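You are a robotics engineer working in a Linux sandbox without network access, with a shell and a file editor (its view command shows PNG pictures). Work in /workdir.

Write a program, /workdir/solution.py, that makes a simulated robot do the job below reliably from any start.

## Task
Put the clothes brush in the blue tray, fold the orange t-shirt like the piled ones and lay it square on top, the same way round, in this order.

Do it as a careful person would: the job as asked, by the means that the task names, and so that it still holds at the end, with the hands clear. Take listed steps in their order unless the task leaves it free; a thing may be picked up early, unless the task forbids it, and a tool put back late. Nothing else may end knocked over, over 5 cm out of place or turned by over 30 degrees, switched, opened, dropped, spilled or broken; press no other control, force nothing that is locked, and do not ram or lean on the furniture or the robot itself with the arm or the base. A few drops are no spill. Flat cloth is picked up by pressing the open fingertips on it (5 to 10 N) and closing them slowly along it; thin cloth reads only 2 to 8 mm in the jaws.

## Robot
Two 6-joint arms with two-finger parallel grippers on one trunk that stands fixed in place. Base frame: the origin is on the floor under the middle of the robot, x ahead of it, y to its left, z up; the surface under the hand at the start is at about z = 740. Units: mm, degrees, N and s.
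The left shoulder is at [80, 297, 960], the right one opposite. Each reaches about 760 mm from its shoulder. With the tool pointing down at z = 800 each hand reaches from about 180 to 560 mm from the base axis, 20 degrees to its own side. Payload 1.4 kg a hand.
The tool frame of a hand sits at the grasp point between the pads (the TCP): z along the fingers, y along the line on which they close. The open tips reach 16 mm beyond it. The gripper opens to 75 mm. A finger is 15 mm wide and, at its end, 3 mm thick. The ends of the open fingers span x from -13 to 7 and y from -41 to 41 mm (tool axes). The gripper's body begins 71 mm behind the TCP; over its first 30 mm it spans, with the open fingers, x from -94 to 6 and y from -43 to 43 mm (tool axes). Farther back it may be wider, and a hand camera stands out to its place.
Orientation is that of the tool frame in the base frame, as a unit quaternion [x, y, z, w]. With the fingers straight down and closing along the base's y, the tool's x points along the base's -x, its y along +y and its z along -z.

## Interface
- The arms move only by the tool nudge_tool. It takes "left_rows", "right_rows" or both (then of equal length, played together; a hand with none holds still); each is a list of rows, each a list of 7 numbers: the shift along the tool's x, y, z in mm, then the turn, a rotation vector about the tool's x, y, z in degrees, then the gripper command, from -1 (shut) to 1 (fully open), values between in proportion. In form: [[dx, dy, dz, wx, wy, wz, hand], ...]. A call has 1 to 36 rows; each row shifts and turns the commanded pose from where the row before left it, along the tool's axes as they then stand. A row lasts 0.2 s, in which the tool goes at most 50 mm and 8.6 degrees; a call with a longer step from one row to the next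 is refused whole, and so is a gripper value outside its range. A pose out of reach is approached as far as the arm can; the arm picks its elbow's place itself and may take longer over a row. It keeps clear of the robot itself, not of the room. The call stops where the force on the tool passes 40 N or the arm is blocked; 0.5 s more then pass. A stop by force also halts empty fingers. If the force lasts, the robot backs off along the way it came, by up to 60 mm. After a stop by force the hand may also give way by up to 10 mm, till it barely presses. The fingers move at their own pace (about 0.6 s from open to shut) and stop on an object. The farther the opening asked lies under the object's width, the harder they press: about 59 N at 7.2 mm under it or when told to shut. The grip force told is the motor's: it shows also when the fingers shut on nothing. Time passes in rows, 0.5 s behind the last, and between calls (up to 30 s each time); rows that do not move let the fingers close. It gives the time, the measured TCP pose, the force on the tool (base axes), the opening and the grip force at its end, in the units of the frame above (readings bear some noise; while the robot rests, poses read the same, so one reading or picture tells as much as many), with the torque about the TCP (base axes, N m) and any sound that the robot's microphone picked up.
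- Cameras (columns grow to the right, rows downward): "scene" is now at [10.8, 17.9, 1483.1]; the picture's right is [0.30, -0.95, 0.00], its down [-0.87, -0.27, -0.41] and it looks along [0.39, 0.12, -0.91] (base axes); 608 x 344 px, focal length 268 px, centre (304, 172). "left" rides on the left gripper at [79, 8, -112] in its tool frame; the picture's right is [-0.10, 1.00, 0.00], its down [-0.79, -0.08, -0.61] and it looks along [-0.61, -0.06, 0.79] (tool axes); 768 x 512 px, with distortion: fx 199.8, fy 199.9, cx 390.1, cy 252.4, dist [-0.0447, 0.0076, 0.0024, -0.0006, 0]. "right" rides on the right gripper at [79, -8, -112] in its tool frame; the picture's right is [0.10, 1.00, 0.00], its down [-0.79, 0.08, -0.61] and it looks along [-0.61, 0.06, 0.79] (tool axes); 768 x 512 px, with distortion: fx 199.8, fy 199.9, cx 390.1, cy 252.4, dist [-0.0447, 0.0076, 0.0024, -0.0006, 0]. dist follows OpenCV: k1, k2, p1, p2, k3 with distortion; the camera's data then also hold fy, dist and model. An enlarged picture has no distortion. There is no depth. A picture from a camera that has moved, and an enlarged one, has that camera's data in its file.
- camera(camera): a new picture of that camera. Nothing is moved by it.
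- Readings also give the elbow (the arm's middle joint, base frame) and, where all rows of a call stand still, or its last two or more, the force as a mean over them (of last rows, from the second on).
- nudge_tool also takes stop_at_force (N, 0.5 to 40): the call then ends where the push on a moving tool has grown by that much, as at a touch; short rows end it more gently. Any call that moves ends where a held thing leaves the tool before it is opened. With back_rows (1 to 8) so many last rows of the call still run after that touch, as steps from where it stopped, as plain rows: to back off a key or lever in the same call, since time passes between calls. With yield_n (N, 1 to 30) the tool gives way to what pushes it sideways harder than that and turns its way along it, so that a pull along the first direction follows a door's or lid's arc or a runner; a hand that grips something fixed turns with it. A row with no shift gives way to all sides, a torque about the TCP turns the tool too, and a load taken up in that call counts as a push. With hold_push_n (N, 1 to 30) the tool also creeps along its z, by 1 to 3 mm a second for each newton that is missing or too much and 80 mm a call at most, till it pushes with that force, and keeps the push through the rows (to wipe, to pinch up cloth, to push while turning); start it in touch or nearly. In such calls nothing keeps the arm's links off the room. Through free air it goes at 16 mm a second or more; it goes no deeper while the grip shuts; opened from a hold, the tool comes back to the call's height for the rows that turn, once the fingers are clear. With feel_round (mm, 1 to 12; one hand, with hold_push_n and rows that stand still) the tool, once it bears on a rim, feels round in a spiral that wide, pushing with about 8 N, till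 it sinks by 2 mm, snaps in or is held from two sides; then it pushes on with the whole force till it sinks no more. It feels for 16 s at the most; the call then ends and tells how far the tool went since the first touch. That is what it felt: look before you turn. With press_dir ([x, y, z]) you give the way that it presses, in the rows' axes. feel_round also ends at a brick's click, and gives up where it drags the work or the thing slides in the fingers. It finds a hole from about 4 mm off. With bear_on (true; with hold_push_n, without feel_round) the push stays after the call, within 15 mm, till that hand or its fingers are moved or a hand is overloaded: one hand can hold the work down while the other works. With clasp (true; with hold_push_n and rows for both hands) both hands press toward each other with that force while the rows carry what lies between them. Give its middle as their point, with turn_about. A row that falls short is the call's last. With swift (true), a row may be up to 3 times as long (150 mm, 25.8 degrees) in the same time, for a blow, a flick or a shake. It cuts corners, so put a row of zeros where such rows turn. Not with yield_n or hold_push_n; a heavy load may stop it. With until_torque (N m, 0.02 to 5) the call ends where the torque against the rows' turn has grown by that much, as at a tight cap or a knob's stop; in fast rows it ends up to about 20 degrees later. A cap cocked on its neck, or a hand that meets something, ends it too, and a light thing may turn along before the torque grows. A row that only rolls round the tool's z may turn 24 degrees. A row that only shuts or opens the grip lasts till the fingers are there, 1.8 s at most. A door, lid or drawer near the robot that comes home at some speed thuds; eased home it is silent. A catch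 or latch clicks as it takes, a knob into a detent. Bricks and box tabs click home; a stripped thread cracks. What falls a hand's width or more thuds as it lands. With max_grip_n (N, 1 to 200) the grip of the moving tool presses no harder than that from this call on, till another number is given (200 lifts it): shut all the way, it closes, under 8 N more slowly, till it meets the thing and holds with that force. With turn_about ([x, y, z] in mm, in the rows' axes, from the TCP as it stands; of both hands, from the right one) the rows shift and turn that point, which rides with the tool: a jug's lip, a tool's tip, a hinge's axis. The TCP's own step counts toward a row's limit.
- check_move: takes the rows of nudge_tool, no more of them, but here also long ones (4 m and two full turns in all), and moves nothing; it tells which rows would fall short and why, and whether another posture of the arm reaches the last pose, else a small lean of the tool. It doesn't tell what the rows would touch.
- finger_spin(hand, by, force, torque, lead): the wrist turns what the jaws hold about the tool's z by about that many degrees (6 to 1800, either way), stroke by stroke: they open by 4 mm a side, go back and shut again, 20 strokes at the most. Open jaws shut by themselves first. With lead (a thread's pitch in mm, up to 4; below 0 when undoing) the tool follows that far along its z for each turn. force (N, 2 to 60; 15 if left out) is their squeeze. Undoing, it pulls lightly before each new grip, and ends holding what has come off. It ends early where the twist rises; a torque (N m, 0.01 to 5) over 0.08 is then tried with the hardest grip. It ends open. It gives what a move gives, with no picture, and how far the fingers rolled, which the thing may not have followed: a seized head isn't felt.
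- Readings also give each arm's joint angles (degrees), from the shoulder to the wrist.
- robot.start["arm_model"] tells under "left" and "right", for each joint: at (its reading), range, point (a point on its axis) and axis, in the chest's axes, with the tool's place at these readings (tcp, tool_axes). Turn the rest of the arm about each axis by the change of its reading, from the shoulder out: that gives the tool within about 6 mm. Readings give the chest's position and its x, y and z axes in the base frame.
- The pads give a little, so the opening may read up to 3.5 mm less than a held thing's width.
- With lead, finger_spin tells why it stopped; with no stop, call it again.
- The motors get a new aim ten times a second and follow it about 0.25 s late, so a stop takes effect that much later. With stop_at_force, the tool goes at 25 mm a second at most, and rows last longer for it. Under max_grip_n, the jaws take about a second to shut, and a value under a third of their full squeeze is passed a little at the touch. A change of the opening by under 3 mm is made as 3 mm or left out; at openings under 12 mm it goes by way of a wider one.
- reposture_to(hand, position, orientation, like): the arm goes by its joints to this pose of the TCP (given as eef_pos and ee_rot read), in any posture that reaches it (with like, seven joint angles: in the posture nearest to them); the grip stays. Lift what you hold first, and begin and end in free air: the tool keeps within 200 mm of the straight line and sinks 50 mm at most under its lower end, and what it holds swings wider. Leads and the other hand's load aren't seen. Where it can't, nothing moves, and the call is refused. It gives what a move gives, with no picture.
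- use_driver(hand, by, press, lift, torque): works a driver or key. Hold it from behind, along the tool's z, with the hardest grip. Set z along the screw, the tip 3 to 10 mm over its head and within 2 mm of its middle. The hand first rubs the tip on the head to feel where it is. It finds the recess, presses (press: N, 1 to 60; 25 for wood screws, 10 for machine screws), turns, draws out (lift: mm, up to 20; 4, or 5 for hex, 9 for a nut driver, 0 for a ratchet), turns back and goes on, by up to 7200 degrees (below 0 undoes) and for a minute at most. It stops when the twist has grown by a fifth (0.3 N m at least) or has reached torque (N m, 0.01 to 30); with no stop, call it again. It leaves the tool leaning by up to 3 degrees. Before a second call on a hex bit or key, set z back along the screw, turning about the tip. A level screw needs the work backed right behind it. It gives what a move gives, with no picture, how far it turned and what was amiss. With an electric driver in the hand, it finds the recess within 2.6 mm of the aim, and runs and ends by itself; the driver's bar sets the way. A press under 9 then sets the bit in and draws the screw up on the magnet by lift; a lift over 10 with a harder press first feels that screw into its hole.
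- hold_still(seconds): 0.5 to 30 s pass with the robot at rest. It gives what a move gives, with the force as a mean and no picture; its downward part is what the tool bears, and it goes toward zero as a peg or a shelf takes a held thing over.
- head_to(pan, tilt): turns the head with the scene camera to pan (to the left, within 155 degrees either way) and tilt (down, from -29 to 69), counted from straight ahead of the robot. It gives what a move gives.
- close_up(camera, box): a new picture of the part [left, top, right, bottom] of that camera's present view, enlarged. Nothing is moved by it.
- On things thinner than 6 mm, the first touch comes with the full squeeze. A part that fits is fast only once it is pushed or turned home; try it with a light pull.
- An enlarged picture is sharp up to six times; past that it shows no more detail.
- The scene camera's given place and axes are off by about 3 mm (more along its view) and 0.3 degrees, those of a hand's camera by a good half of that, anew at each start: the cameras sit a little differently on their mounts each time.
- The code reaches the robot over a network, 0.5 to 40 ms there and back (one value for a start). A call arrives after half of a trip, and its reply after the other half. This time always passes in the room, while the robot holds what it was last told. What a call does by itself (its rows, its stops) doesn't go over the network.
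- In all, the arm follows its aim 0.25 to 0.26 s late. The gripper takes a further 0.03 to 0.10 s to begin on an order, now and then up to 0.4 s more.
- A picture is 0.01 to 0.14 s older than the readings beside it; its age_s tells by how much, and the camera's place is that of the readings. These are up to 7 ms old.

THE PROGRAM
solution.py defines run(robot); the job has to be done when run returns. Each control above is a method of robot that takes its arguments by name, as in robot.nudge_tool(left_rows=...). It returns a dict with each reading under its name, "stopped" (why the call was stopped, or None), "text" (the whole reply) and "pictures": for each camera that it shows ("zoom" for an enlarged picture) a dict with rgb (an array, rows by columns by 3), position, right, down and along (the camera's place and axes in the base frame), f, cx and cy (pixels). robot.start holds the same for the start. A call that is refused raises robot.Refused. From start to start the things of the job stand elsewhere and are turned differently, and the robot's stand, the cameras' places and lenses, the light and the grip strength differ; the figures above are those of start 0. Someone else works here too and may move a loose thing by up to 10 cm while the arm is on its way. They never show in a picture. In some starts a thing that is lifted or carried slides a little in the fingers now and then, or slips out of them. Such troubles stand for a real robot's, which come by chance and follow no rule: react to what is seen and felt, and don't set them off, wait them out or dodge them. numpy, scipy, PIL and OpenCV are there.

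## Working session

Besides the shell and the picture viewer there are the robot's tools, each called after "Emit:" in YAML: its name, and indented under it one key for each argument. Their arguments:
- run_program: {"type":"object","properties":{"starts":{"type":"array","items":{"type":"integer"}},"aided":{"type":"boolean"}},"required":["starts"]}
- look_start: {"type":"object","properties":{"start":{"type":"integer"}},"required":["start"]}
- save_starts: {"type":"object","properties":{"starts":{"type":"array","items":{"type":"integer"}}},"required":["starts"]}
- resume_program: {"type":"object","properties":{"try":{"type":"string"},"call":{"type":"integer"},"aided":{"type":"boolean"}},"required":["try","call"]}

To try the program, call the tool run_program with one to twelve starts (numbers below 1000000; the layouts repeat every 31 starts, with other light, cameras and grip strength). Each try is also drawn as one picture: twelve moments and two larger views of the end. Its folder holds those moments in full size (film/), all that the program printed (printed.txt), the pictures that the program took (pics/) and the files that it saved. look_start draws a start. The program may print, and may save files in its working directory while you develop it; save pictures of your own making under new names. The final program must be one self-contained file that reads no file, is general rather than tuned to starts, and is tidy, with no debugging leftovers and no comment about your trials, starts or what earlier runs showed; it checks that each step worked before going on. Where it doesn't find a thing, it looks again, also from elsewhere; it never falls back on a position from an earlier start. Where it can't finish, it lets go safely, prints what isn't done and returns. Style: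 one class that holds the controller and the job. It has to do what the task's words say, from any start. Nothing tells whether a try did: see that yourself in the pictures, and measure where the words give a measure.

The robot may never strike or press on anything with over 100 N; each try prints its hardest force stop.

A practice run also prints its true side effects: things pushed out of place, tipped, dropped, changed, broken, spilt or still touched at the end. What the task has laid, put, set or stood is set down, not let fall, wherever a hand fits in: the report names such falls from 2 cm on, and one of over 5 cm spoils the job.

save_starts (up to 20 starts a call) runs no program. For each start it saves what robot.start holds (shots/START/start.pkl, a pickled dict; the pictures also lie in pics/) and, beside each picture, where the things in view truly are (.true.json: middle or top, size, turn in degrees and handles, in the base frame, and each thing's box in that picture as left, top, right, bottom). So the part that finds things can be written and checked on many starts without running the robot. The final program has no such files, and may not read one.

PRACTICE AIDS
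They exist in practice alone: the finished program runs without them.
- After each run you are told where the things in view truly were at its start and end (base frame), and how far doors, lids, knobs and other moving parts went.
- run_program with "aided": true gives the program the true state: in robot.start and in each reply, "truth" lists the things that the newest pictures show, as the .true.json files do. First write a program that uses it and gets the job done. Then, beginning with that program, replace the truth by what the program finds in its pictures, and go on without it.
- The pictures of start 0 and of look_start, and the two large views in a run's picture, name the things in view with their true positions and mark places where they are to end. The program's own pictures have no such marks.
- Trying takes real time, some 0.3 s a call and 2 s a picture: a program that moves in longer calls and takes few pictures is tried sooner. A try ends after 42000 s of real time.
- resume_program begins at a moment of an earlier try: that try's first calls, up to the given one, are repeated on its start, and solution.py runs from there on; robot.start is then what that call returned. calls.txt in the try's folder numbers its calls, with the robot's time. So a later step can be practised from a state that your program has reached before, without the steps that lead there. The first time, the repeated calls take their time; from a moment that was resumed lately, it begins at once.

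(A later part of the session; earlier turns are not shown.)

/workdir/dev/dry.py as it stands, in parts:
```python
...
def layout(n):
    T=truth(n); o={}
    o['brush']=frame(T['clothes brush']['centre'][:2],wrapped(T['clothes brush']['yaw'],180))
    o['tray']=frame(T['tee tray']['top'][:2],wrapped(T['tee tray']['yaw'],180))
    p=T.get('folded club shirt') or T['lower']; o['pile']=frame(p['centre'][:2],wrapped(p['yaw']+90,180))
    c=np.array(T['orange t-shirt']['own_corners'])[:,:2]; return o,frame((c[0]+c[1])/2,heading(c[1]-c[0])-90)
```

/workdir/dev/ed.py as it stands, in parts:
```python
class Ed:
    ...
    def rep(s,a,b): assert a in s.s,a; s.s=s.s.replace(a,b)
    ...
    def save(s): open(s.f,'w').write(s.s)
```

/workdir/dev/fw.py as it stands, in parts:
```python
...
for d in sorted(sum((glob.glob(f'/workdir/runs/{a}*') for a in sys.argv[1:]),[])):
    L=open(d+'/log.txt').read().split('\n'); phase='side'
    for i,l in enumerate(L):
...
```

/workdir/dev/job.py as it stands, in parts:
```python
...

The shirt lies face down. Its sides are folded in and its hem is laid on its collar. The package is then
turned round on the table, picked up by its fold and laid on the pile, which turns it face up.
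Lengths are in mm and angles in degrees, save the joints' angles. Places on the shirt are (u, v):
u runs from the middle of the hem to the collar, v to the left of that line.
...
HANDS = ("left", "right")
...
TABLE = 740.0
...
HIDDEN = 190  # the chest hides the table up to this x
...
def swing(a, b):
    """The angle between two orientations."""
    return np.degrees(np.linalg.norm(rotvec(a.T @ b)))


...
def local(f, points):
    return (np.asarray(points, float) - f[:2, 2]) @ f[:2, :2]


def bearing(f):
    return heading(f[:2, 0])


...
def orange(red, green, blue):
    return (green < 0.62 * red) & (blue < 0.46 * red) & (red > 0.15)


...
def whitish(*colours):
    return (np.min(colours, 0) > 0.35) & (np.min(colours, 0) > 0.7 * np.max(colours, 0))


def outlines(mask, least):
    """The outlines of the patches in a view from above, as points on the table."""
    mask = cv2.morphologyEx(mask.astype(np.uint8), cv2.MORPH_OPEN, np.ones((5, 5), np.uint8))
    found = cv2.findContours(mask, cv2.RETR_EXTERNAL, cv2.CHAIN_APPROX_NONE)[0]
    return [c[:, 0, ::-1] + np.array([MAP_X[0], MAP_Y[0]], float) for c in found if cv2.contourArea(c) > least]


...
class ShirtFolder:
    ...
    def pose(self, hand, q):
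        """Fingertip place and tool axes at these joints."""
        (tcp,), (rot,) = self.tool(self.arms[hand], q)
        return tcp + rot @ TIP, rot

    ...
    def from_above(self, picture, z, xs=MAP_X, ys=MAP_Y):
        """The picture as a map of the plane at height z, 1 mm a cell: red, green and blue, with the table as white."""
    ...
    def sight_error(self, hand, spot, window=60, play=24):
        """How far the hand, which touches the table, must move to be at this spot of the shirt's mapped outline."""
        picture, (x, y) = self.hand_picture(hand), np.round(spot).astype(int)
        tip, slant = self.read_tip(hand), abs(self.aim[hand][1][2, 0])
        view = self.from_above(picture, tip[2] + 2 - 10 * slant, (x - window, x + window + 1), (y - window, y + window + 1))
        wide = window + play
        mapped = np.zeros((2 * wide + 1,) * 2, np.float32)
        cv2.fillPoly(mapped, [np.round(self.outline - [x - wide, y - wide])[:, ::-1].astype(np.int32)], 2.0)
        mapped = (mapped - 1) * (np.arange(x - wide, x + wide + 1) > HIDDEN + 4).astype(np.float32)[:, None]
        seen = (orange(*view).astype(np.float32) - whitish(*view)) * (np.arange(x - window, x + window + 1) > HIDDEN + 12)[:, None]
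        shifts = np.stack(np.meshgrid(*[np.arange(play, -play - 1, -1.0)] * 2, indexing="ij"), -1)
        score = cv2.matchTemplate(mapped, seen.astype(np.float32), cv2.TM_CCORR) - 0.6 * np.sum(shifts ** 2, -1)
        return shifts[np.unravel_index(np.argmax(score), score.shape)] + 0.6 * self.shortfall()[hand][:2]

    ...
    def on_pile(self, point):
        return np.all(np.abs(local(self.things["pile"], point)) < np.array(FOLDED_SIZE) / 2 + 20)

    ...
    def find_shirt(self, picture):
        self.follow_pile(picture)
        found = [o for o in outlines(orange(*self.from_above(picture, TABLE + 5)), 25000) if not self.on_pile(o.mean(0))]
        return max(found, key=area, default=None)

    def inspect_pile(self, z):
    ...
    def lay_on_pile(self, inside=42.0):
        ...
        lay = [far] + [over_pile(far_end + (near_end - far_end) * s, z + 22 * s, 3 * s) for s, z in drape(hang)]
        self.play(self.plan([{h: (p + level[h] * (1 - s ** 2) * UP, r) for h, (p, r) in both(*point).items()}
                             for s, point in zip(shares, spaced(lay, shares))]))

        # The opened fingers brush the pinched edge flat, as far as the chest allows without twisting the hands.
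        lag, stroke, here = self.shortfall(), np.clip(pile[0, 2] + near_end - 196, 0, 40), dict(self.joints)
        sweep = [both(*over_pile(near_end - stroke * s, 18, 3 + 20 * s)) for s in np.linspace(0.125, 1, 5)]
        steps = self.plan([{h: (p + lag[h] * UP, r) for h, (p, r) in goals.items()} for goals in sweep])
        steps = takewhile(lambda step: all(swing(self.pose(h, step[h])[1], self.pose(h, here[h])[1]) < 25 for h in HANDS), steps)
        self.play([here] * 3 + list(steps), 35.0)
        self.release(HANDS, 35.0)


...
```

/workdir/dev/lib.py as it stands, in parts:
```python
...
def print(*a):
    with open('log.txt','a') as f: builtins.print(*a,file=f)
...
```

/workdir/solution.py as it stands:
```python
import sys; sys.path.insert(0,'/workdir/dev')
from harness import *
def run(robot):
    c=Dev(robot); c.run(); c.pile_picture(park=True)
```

```bash
cd /workdir/runs; grep -H SETBACK */log.txt | cut -c1-150 | awk -F: '{print $1": "$2}' | sed 's/\/log.txt//' | tail -50
```

```text
019_start471: SETBACK lay_hem_on_collar the pinch missed the cloth
019_start471: SETBACK lay_hem_on_collar the pinch missed the cloth
019_start489: SETBACK move_brush it has been moved
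019_start489: SETBACK move_brush it has been moved
019_start489: SETBACK move_brush it has been moved
024_start499: SETBACK flip the pinch missed the cloth
024_start499: SETBACK flip the pinch missed the cloth
024_start499: SETBACK flip the pinch missed the cloth
024_start500: SETBACK flip the pinch missed the cloth
025_start529: SETBACK flip the pinch missed the cloth
025_start536: SETBACK flip the pinch missed the cloth
032_start579: SETBACK flip the pinch missed the cloth
039_start591: SETBACK lay_on_pile stopped in row 5 (right hand)
039_start603: SETBACK flip the pinch missed the cloth
039_start608: SETBACK flip the pinch missed the cloth
044_start629: SETBACK move_brush the brush is not in the jaws
044_start636: SETBACK move_brush stopped in row 6 (right hand)
044_start646: SETBACK move_brush stopped in row 1 (right hand)
047_start629: SETBACK move_brush the brush has been moved
047_start639: SETBACK lay_hem_on_collar stopped in row 1 (left hand)
047_start639: SETBACK lay_hem_on_collar stopped in row 1 (left hand)
047_start639: SETBACK lay_hem_on_collar stopped in row 1 (left hand)
047_start639: SETBACK lay_hem_on_collar stopped in row 1 (left hand)
053_start716: SETBACK lay_on_pile stopped in row 7 (left hand)
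```

```bash
cd /workdir/dev; cat > off.py <<'E'
from dry import *
import glob,re,sys,os
for a in sys.argv[1:]:
  for d in sorted(glob.glob(f'/workdir/runs/{a}*')):
    L=open(d+'/log.txt').read(); n=int(d.split('start')[1]); P=layout(n)[0]['pile']
    if 'MARK turned' not in L: continue
    T=L.split('MARK turned')[-1]
    s=re.findall(r'sight (\w+) \[.*?\] \[\s*(\S+?)\.\s+(\S+?)\.\]',T); s={h:(int(x),int(y)) for h,x,y in s}
    pk=re.findall(r'packframe.*\[(\d+)\. +(\d+)\.\]',L)[-1]
    lay=[l for l in T.split('\n') if ' lay_on_pile' in l and '|' in l]
    tips=[np.array([[float(v) for v in m.split()] for m in re.findall(r'\| [lr] \[(.*?)\]',l)]) for l in lay]
    pr=re.findall(r'stack print \(\[(.*?),(.*?)\], (.*?)\)',T)
    loc=[local(P,t[:,:2]).round().astype(int).tolist() for t in tips]
    print(os.path.basename(d),'pile',P[:2,2].round(),round(bearing(P)),'len',pk[0],'sight',s.get('left'),s.get('right'),'far',loc[0],(tips[0][:,2]-781).astype(int),'end',loc[1],(tips[1][:,2]-781).astype(int),'print',pr[-1] if pr else None)
E
python off.py 049 053
```

```text
049_start639 pile [ 306. -269.] 3 len 261 sight (1, 14) (-10, -1) far [[153, 67], [137, -61]] [269 263] end [[-73, 61], [-89, -64]] [35 27] print ('5.0', ' -3.0', '-0.2')
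049_start653 pile [ 304. -424.] 0 len 256 sight (-8, 9) (-9, 0) far [[127, 77], [131, -51]] [255 259] end [[-89, 75], [-90, -57]] [37 30] print ('-34.0', ' 2.0', '-7.0')
049_start659 pile [ 318. -365.] 1 len 254 sight (-6, 6) (-13, 1) far [[133, 57], [127, -55]] [246 264] end [[-85, 48], [-96, -66]] [27 35] print ('-35.0', ' -8.0', '1.8')
049_start660 pile [ 307. -395.] 2 len 256 sight (1, 0) (-8, -3) far [[142, 53], [131, -62]] [259 259] end [[-81, 50], [-89, -68]] [40 29] print ('8.0', ' -14.0', '-0.2')
049_start667 pile [ 366. -425.] 1 len 248 sight (-3, 10) (-6, 1) far [[128, 82], [125, -52]] [248 252] end [[-81, 76], [-85, -63]] [45 31] print ('-25.0', ' -17.0', '-2.2')
049_start668 pile [ 316. -367.] 2 len 252 sight (-4, 11) (-9, -1) far [[130, 70], [128, -65]] [255 256] end [[-86, 60], [-91, -75]] [39 29] print ('-30.0', ' -3.0', '3.3')
049_start669 pile [ 356. -413.] 2 len 254 sight (-2, 8) (-10, -1) far [[142, 69], [135, -41]] [256 262] end [[-75, 68], [-84, -53]] [38 32] print ('-20.0', ' 10.0', '8.4')
049_start671 pile [ 316. -389.] 8 len 247 sight (-3, 10) (-13, 1) far [[135, 64], [124, -48]] [251 250] end [[-80, 59], [-90, -53]] [35 29] print ('-21.0', ' 1.0', '-2.2')
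049_start672 pile [ 370. -341.] -4 len 246 sight (-2, 12) (-8, 0) far [[130, 72], [126, -58]] [252 251] end [[-78, 62], [-83, -67]] [28 29] print ('-21.0', ' -1.0', '-5.1')
049_start684 pile [ 304. -424.] 0 len 244 sight (0, 10) (-11, 6) far [[135, 72], [125, -47]] [245 249] end [[-77, 70], [-85, -54]] [37 28] print ('-5.0', ' -8.0', '3.3')
049_start698 pile [ 366. -425.] 1 len 249 sight (-4, 9) (-8, 0) far [[134, 79], [133, -54]] [246 255] end [[-78, 74], [-82, -61]] [39 32] print ('-15.0', ' -16.0', '-1.5')
049_start700 pile [ 356. -413.] 2 len 246 sight (-2, 8) (-7, -2) far [[128, 73], [121, -56]] [249 250] end [[-86, 66], [-91, -63]] [39 29] print ('-17.0', ' -13.0', '-3.2')
053_start713 pile [ 323. -282.] 4 len 251 sight (-5, 6) (-7, -4) far [[128, 72], [125, -64]] [258 253] end [[-89, 66], [-90, -69]] [39 27] print ('-37.0', ' -5.0', '2.5')
053_start714 pile [ 310. -307.] 4 len 243 sight (-5, 15) (-6, -2) far [[124, 74], [119, -57]] [231 248] end [[-86, 67], [-89, -68]] [27 33] print ('-25.0', ' 11.0', '-7.1')
053_start716 pile [ 322. -346.] 6 len 237 sight (-2, 9) (-5, 6) far [[120, 68], [120, -41]] [237 241] end [[-83, 60], [-85, -48]] [22 27] print ('-20.0', ' 8.0', '-3.8')
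053_start717 pile [ 412. -257.] 3 len 247 sight (-10, 10) (-13, -2) far [[128, 66], [123, -49]] [242 254] end [[-82, 56], [-90, -59]] [30 34] print ('-15.0', ' -2.0', '-3.2')
053_start718 pile [ 421. -230.] 7 len 245 sight (-6, 9) (-12, -3) far [[133, 62], [121, -62]] [240 249] end [[-78, 58], [-89, -69]] [24 32] print ('-16.0', ' -12.0', '0.8')
053_start722 pile [ 307. -395.] 2 len 245 sight (-3, 6) (-7, 0) far [[136, 57], [130, -54]] [247 248] end [[-75, 52], [-82, -61]] [38 28] print ('-6.0', ' -4.0', '-2.3')
053_start725 pile [ 419. -221.] 3 len 251 sight (-10, 7) (-11, -7) far [[124, 62], [128, -61]] [255 250] end [[-88, 51], [-89, -68]] [40 30] print ('-23.0', ' -11.0', '-1.1')
053_start727 pile [ 415. -218.] 0 len 250 sight (-10, 3) (-9, -1) far [[128, 57], [131, -61]] [253 254] end [[-88, 52], [-85, -66]] [27 27] print ('-29.0', ' -5.0', '9.6')
053_start731 pile [ 356. -413.] 2 len 247 sight (-10, 14) (-6, 3) far [[131, 81], [136, -49]] [249 252] end [[-81, 78], [-76, -56]] [36 29] print ('-23.0', ' -14.0', '-1.4')
053_start736 pile [ 414. -285.] 5 len 243 sight (-6, 8) (-10, -4) far [[125, 69], [119, -64]] [250 247] end [[-79, 60], [-86, -72]] [29 28] print ('-16.0', ' -4.0', '-4.7')
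053_start739 pile [ 310. -267.] -1 len 249 sight (-4, 10) (-10, 3) far [[136, 68], [132, -58]] [256 249] end [[-77, 57], [-84, -66]] [37 28] print ('-21.0', ' 0.0', '-1.6')
053_start742 pile [ 314. -306.] -1 len 249 sight (-7, 12) (-7, 3) far [[133, 69], [134, -44]] [258 253] end [[-80, 59], [-79, -53]] [36 27] print ('-13.0', ' -6.0', '-5.6')
```

```bash
cd /workdir/dev; cp job.py job_v10.py; cat ed.py; awk 'length>120{print FILENAME": "FNR": "length}' job.py; grep -n "near_end = " job.py
```

```text
class Ed:
    def __init__(s,f): s.f=f; s.s=open(f).read()
    def rep(s,a,b): assert a in s.s,a; s.s=s.s.replace(a,b)
    def between(s,a,b,new): i=s.s.index(a); j=s.s.index(b,i); s.s=s.s[:i]+new+s.s[j:]
    def save(s): open(s.f,'w').write(s.s)
job.py: 629: 124
job.py: 634: 131
job.py: 688: 121
job.py: 1038: 129
998:        near_end = 46 - np.ptp(u) / 2
```

```bash
cd /workdir/dev; cat > e1.py <<'E'
from ed import Ed
e=Ed('job.py')
e.rep('''The shirt lies face down. Its sides are folded in and its hem is laid on its collar. The package is then
turned round on the table, picked up by its fold and laid on the pile, which turns it face up.
''','''First each hand looks at the flat shirt, which tells how far its arm is from where the motors read it.
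The shirt lies face down. Its sides are folded in and its hem is laid on its collar. The package is then
turned round on the table, picked up by its fold and laid on the pile, which turns it face up.
''')
e.rep('''        view = self.from_above(picture, tip[2] + 2 - 10 * slant, (x - window, x + window + 1), (y - window, y + window + 1))
''','''        xs, ys = (x - window, x + window + 1), (y - window, y + window + 1)
        view = self.from_above(picture, tip[2] + 2 - 10 * slant, xs, ys)
''')
e.rep('''        seen = (orange(*view).astype(np.float32) - whitish(*view)) * (np.arange(x - window, x + window + 1) > HIDDEN + 12)[:, None]
''','''        seen = (orange(*view).astype(np.float32) - whitish(*view)) * (np.arange(*xs) > HIDDEN + 12)[:, None]
''')
e.rep('''        found = [o for o in outlines(orange(*self.from_above(picture, TABLE + 5)), 25000) if not self.on_pile(o.mean(0))]
        return max(found, key=area, default=None)
''','''        found = outlines(orange(*self.from_above(picture, TABLE + 5)), 25000)
        return max((o for o in found if not self.on_pile(o.mean(0))), key=area, default=None)
''')
e.rep('''        steps = takewhile(lambda step: all(swing(self.pose(h, step[h])[1], self.pose(h, here[h])[1]) < 25 for h in HANDS), steps)
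''','''        axes = {h: self.pose(h, q)[1] for h, q in here.items()}
        steps = takewhile(lambda step: all(swing(self.pose(h, q)[1], axes[h]) < 25 for h, q in step.items()), steps)
''')
e.rep('near_end = 46 -','near_end = 50 -')
e.save()
E
python e1.py; awk 'length>120{print FILENAME": "FNR": "length}' job.py; python -m pyflakes job.py 2>&1 | head; python -c "import job"; time python t1.py 16 18 21 2 9 20 2>&1 | tail -40
```

```text
python3.13: No module named pyflakes
16 [234.  58.] [ 366. -425.]
18 [240.  56.] [ 356. -413.]
21 [244. 177.] [ 370. -341.]
2 [194.  77.] [ 304. -424.]
9 [194. 127.] [ 307. -395.]
20 [194. 127.] [ 316. -389.]
real	0m21.584s
user	0m21.715s
sys	0m0.058s
```

```bash
cd /workdir/dev; python - <<'E'
import ast,re
src=open('job.py').read(); t=ast.parse(src)
names=[n.name for n in ast.walk(t) if isinstance(n,(ast.FunctionDef,ast.ClassDef))]+[x.id for n in t.body if isinstance(n,ast.Assign) for g in n.targets for x in ast.walk(g) if isinstance(x,ast.Name)]
print([n for n in names if len(re.findall(r'\b'+n+r'\b',src))<2])
for f in ast.walk(t):
    if isinstance(f,ast.FunctionDef):
        st={x.id for x in ast.walk(f) if isinstance(x,ast.Name) and isinstance(x.ctx,ast.Store)}|{a.arg for a in f.args.args}
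        ld={x.id for x in ast.walk(f) if isinstance(x,ast.Name) and isinstance(x.ctx,ast.Load)}
        if st-ld-{'_','self'}: print(f.name,st-ld)
E
cp job.py /workdir/solution.py; wc /workdir/solution.py; grep -n "open(\|import" /workdir/solution.py
```

```text
['__init__']
 1047  6909 56294 /workdir/solution.py
9:import re
10:from itertools import takewhile
12:import cv2
13:import numpy as np
14:from scipy.spatial import cKDTree
15:from scipy.spatial.transform import Rotation
```

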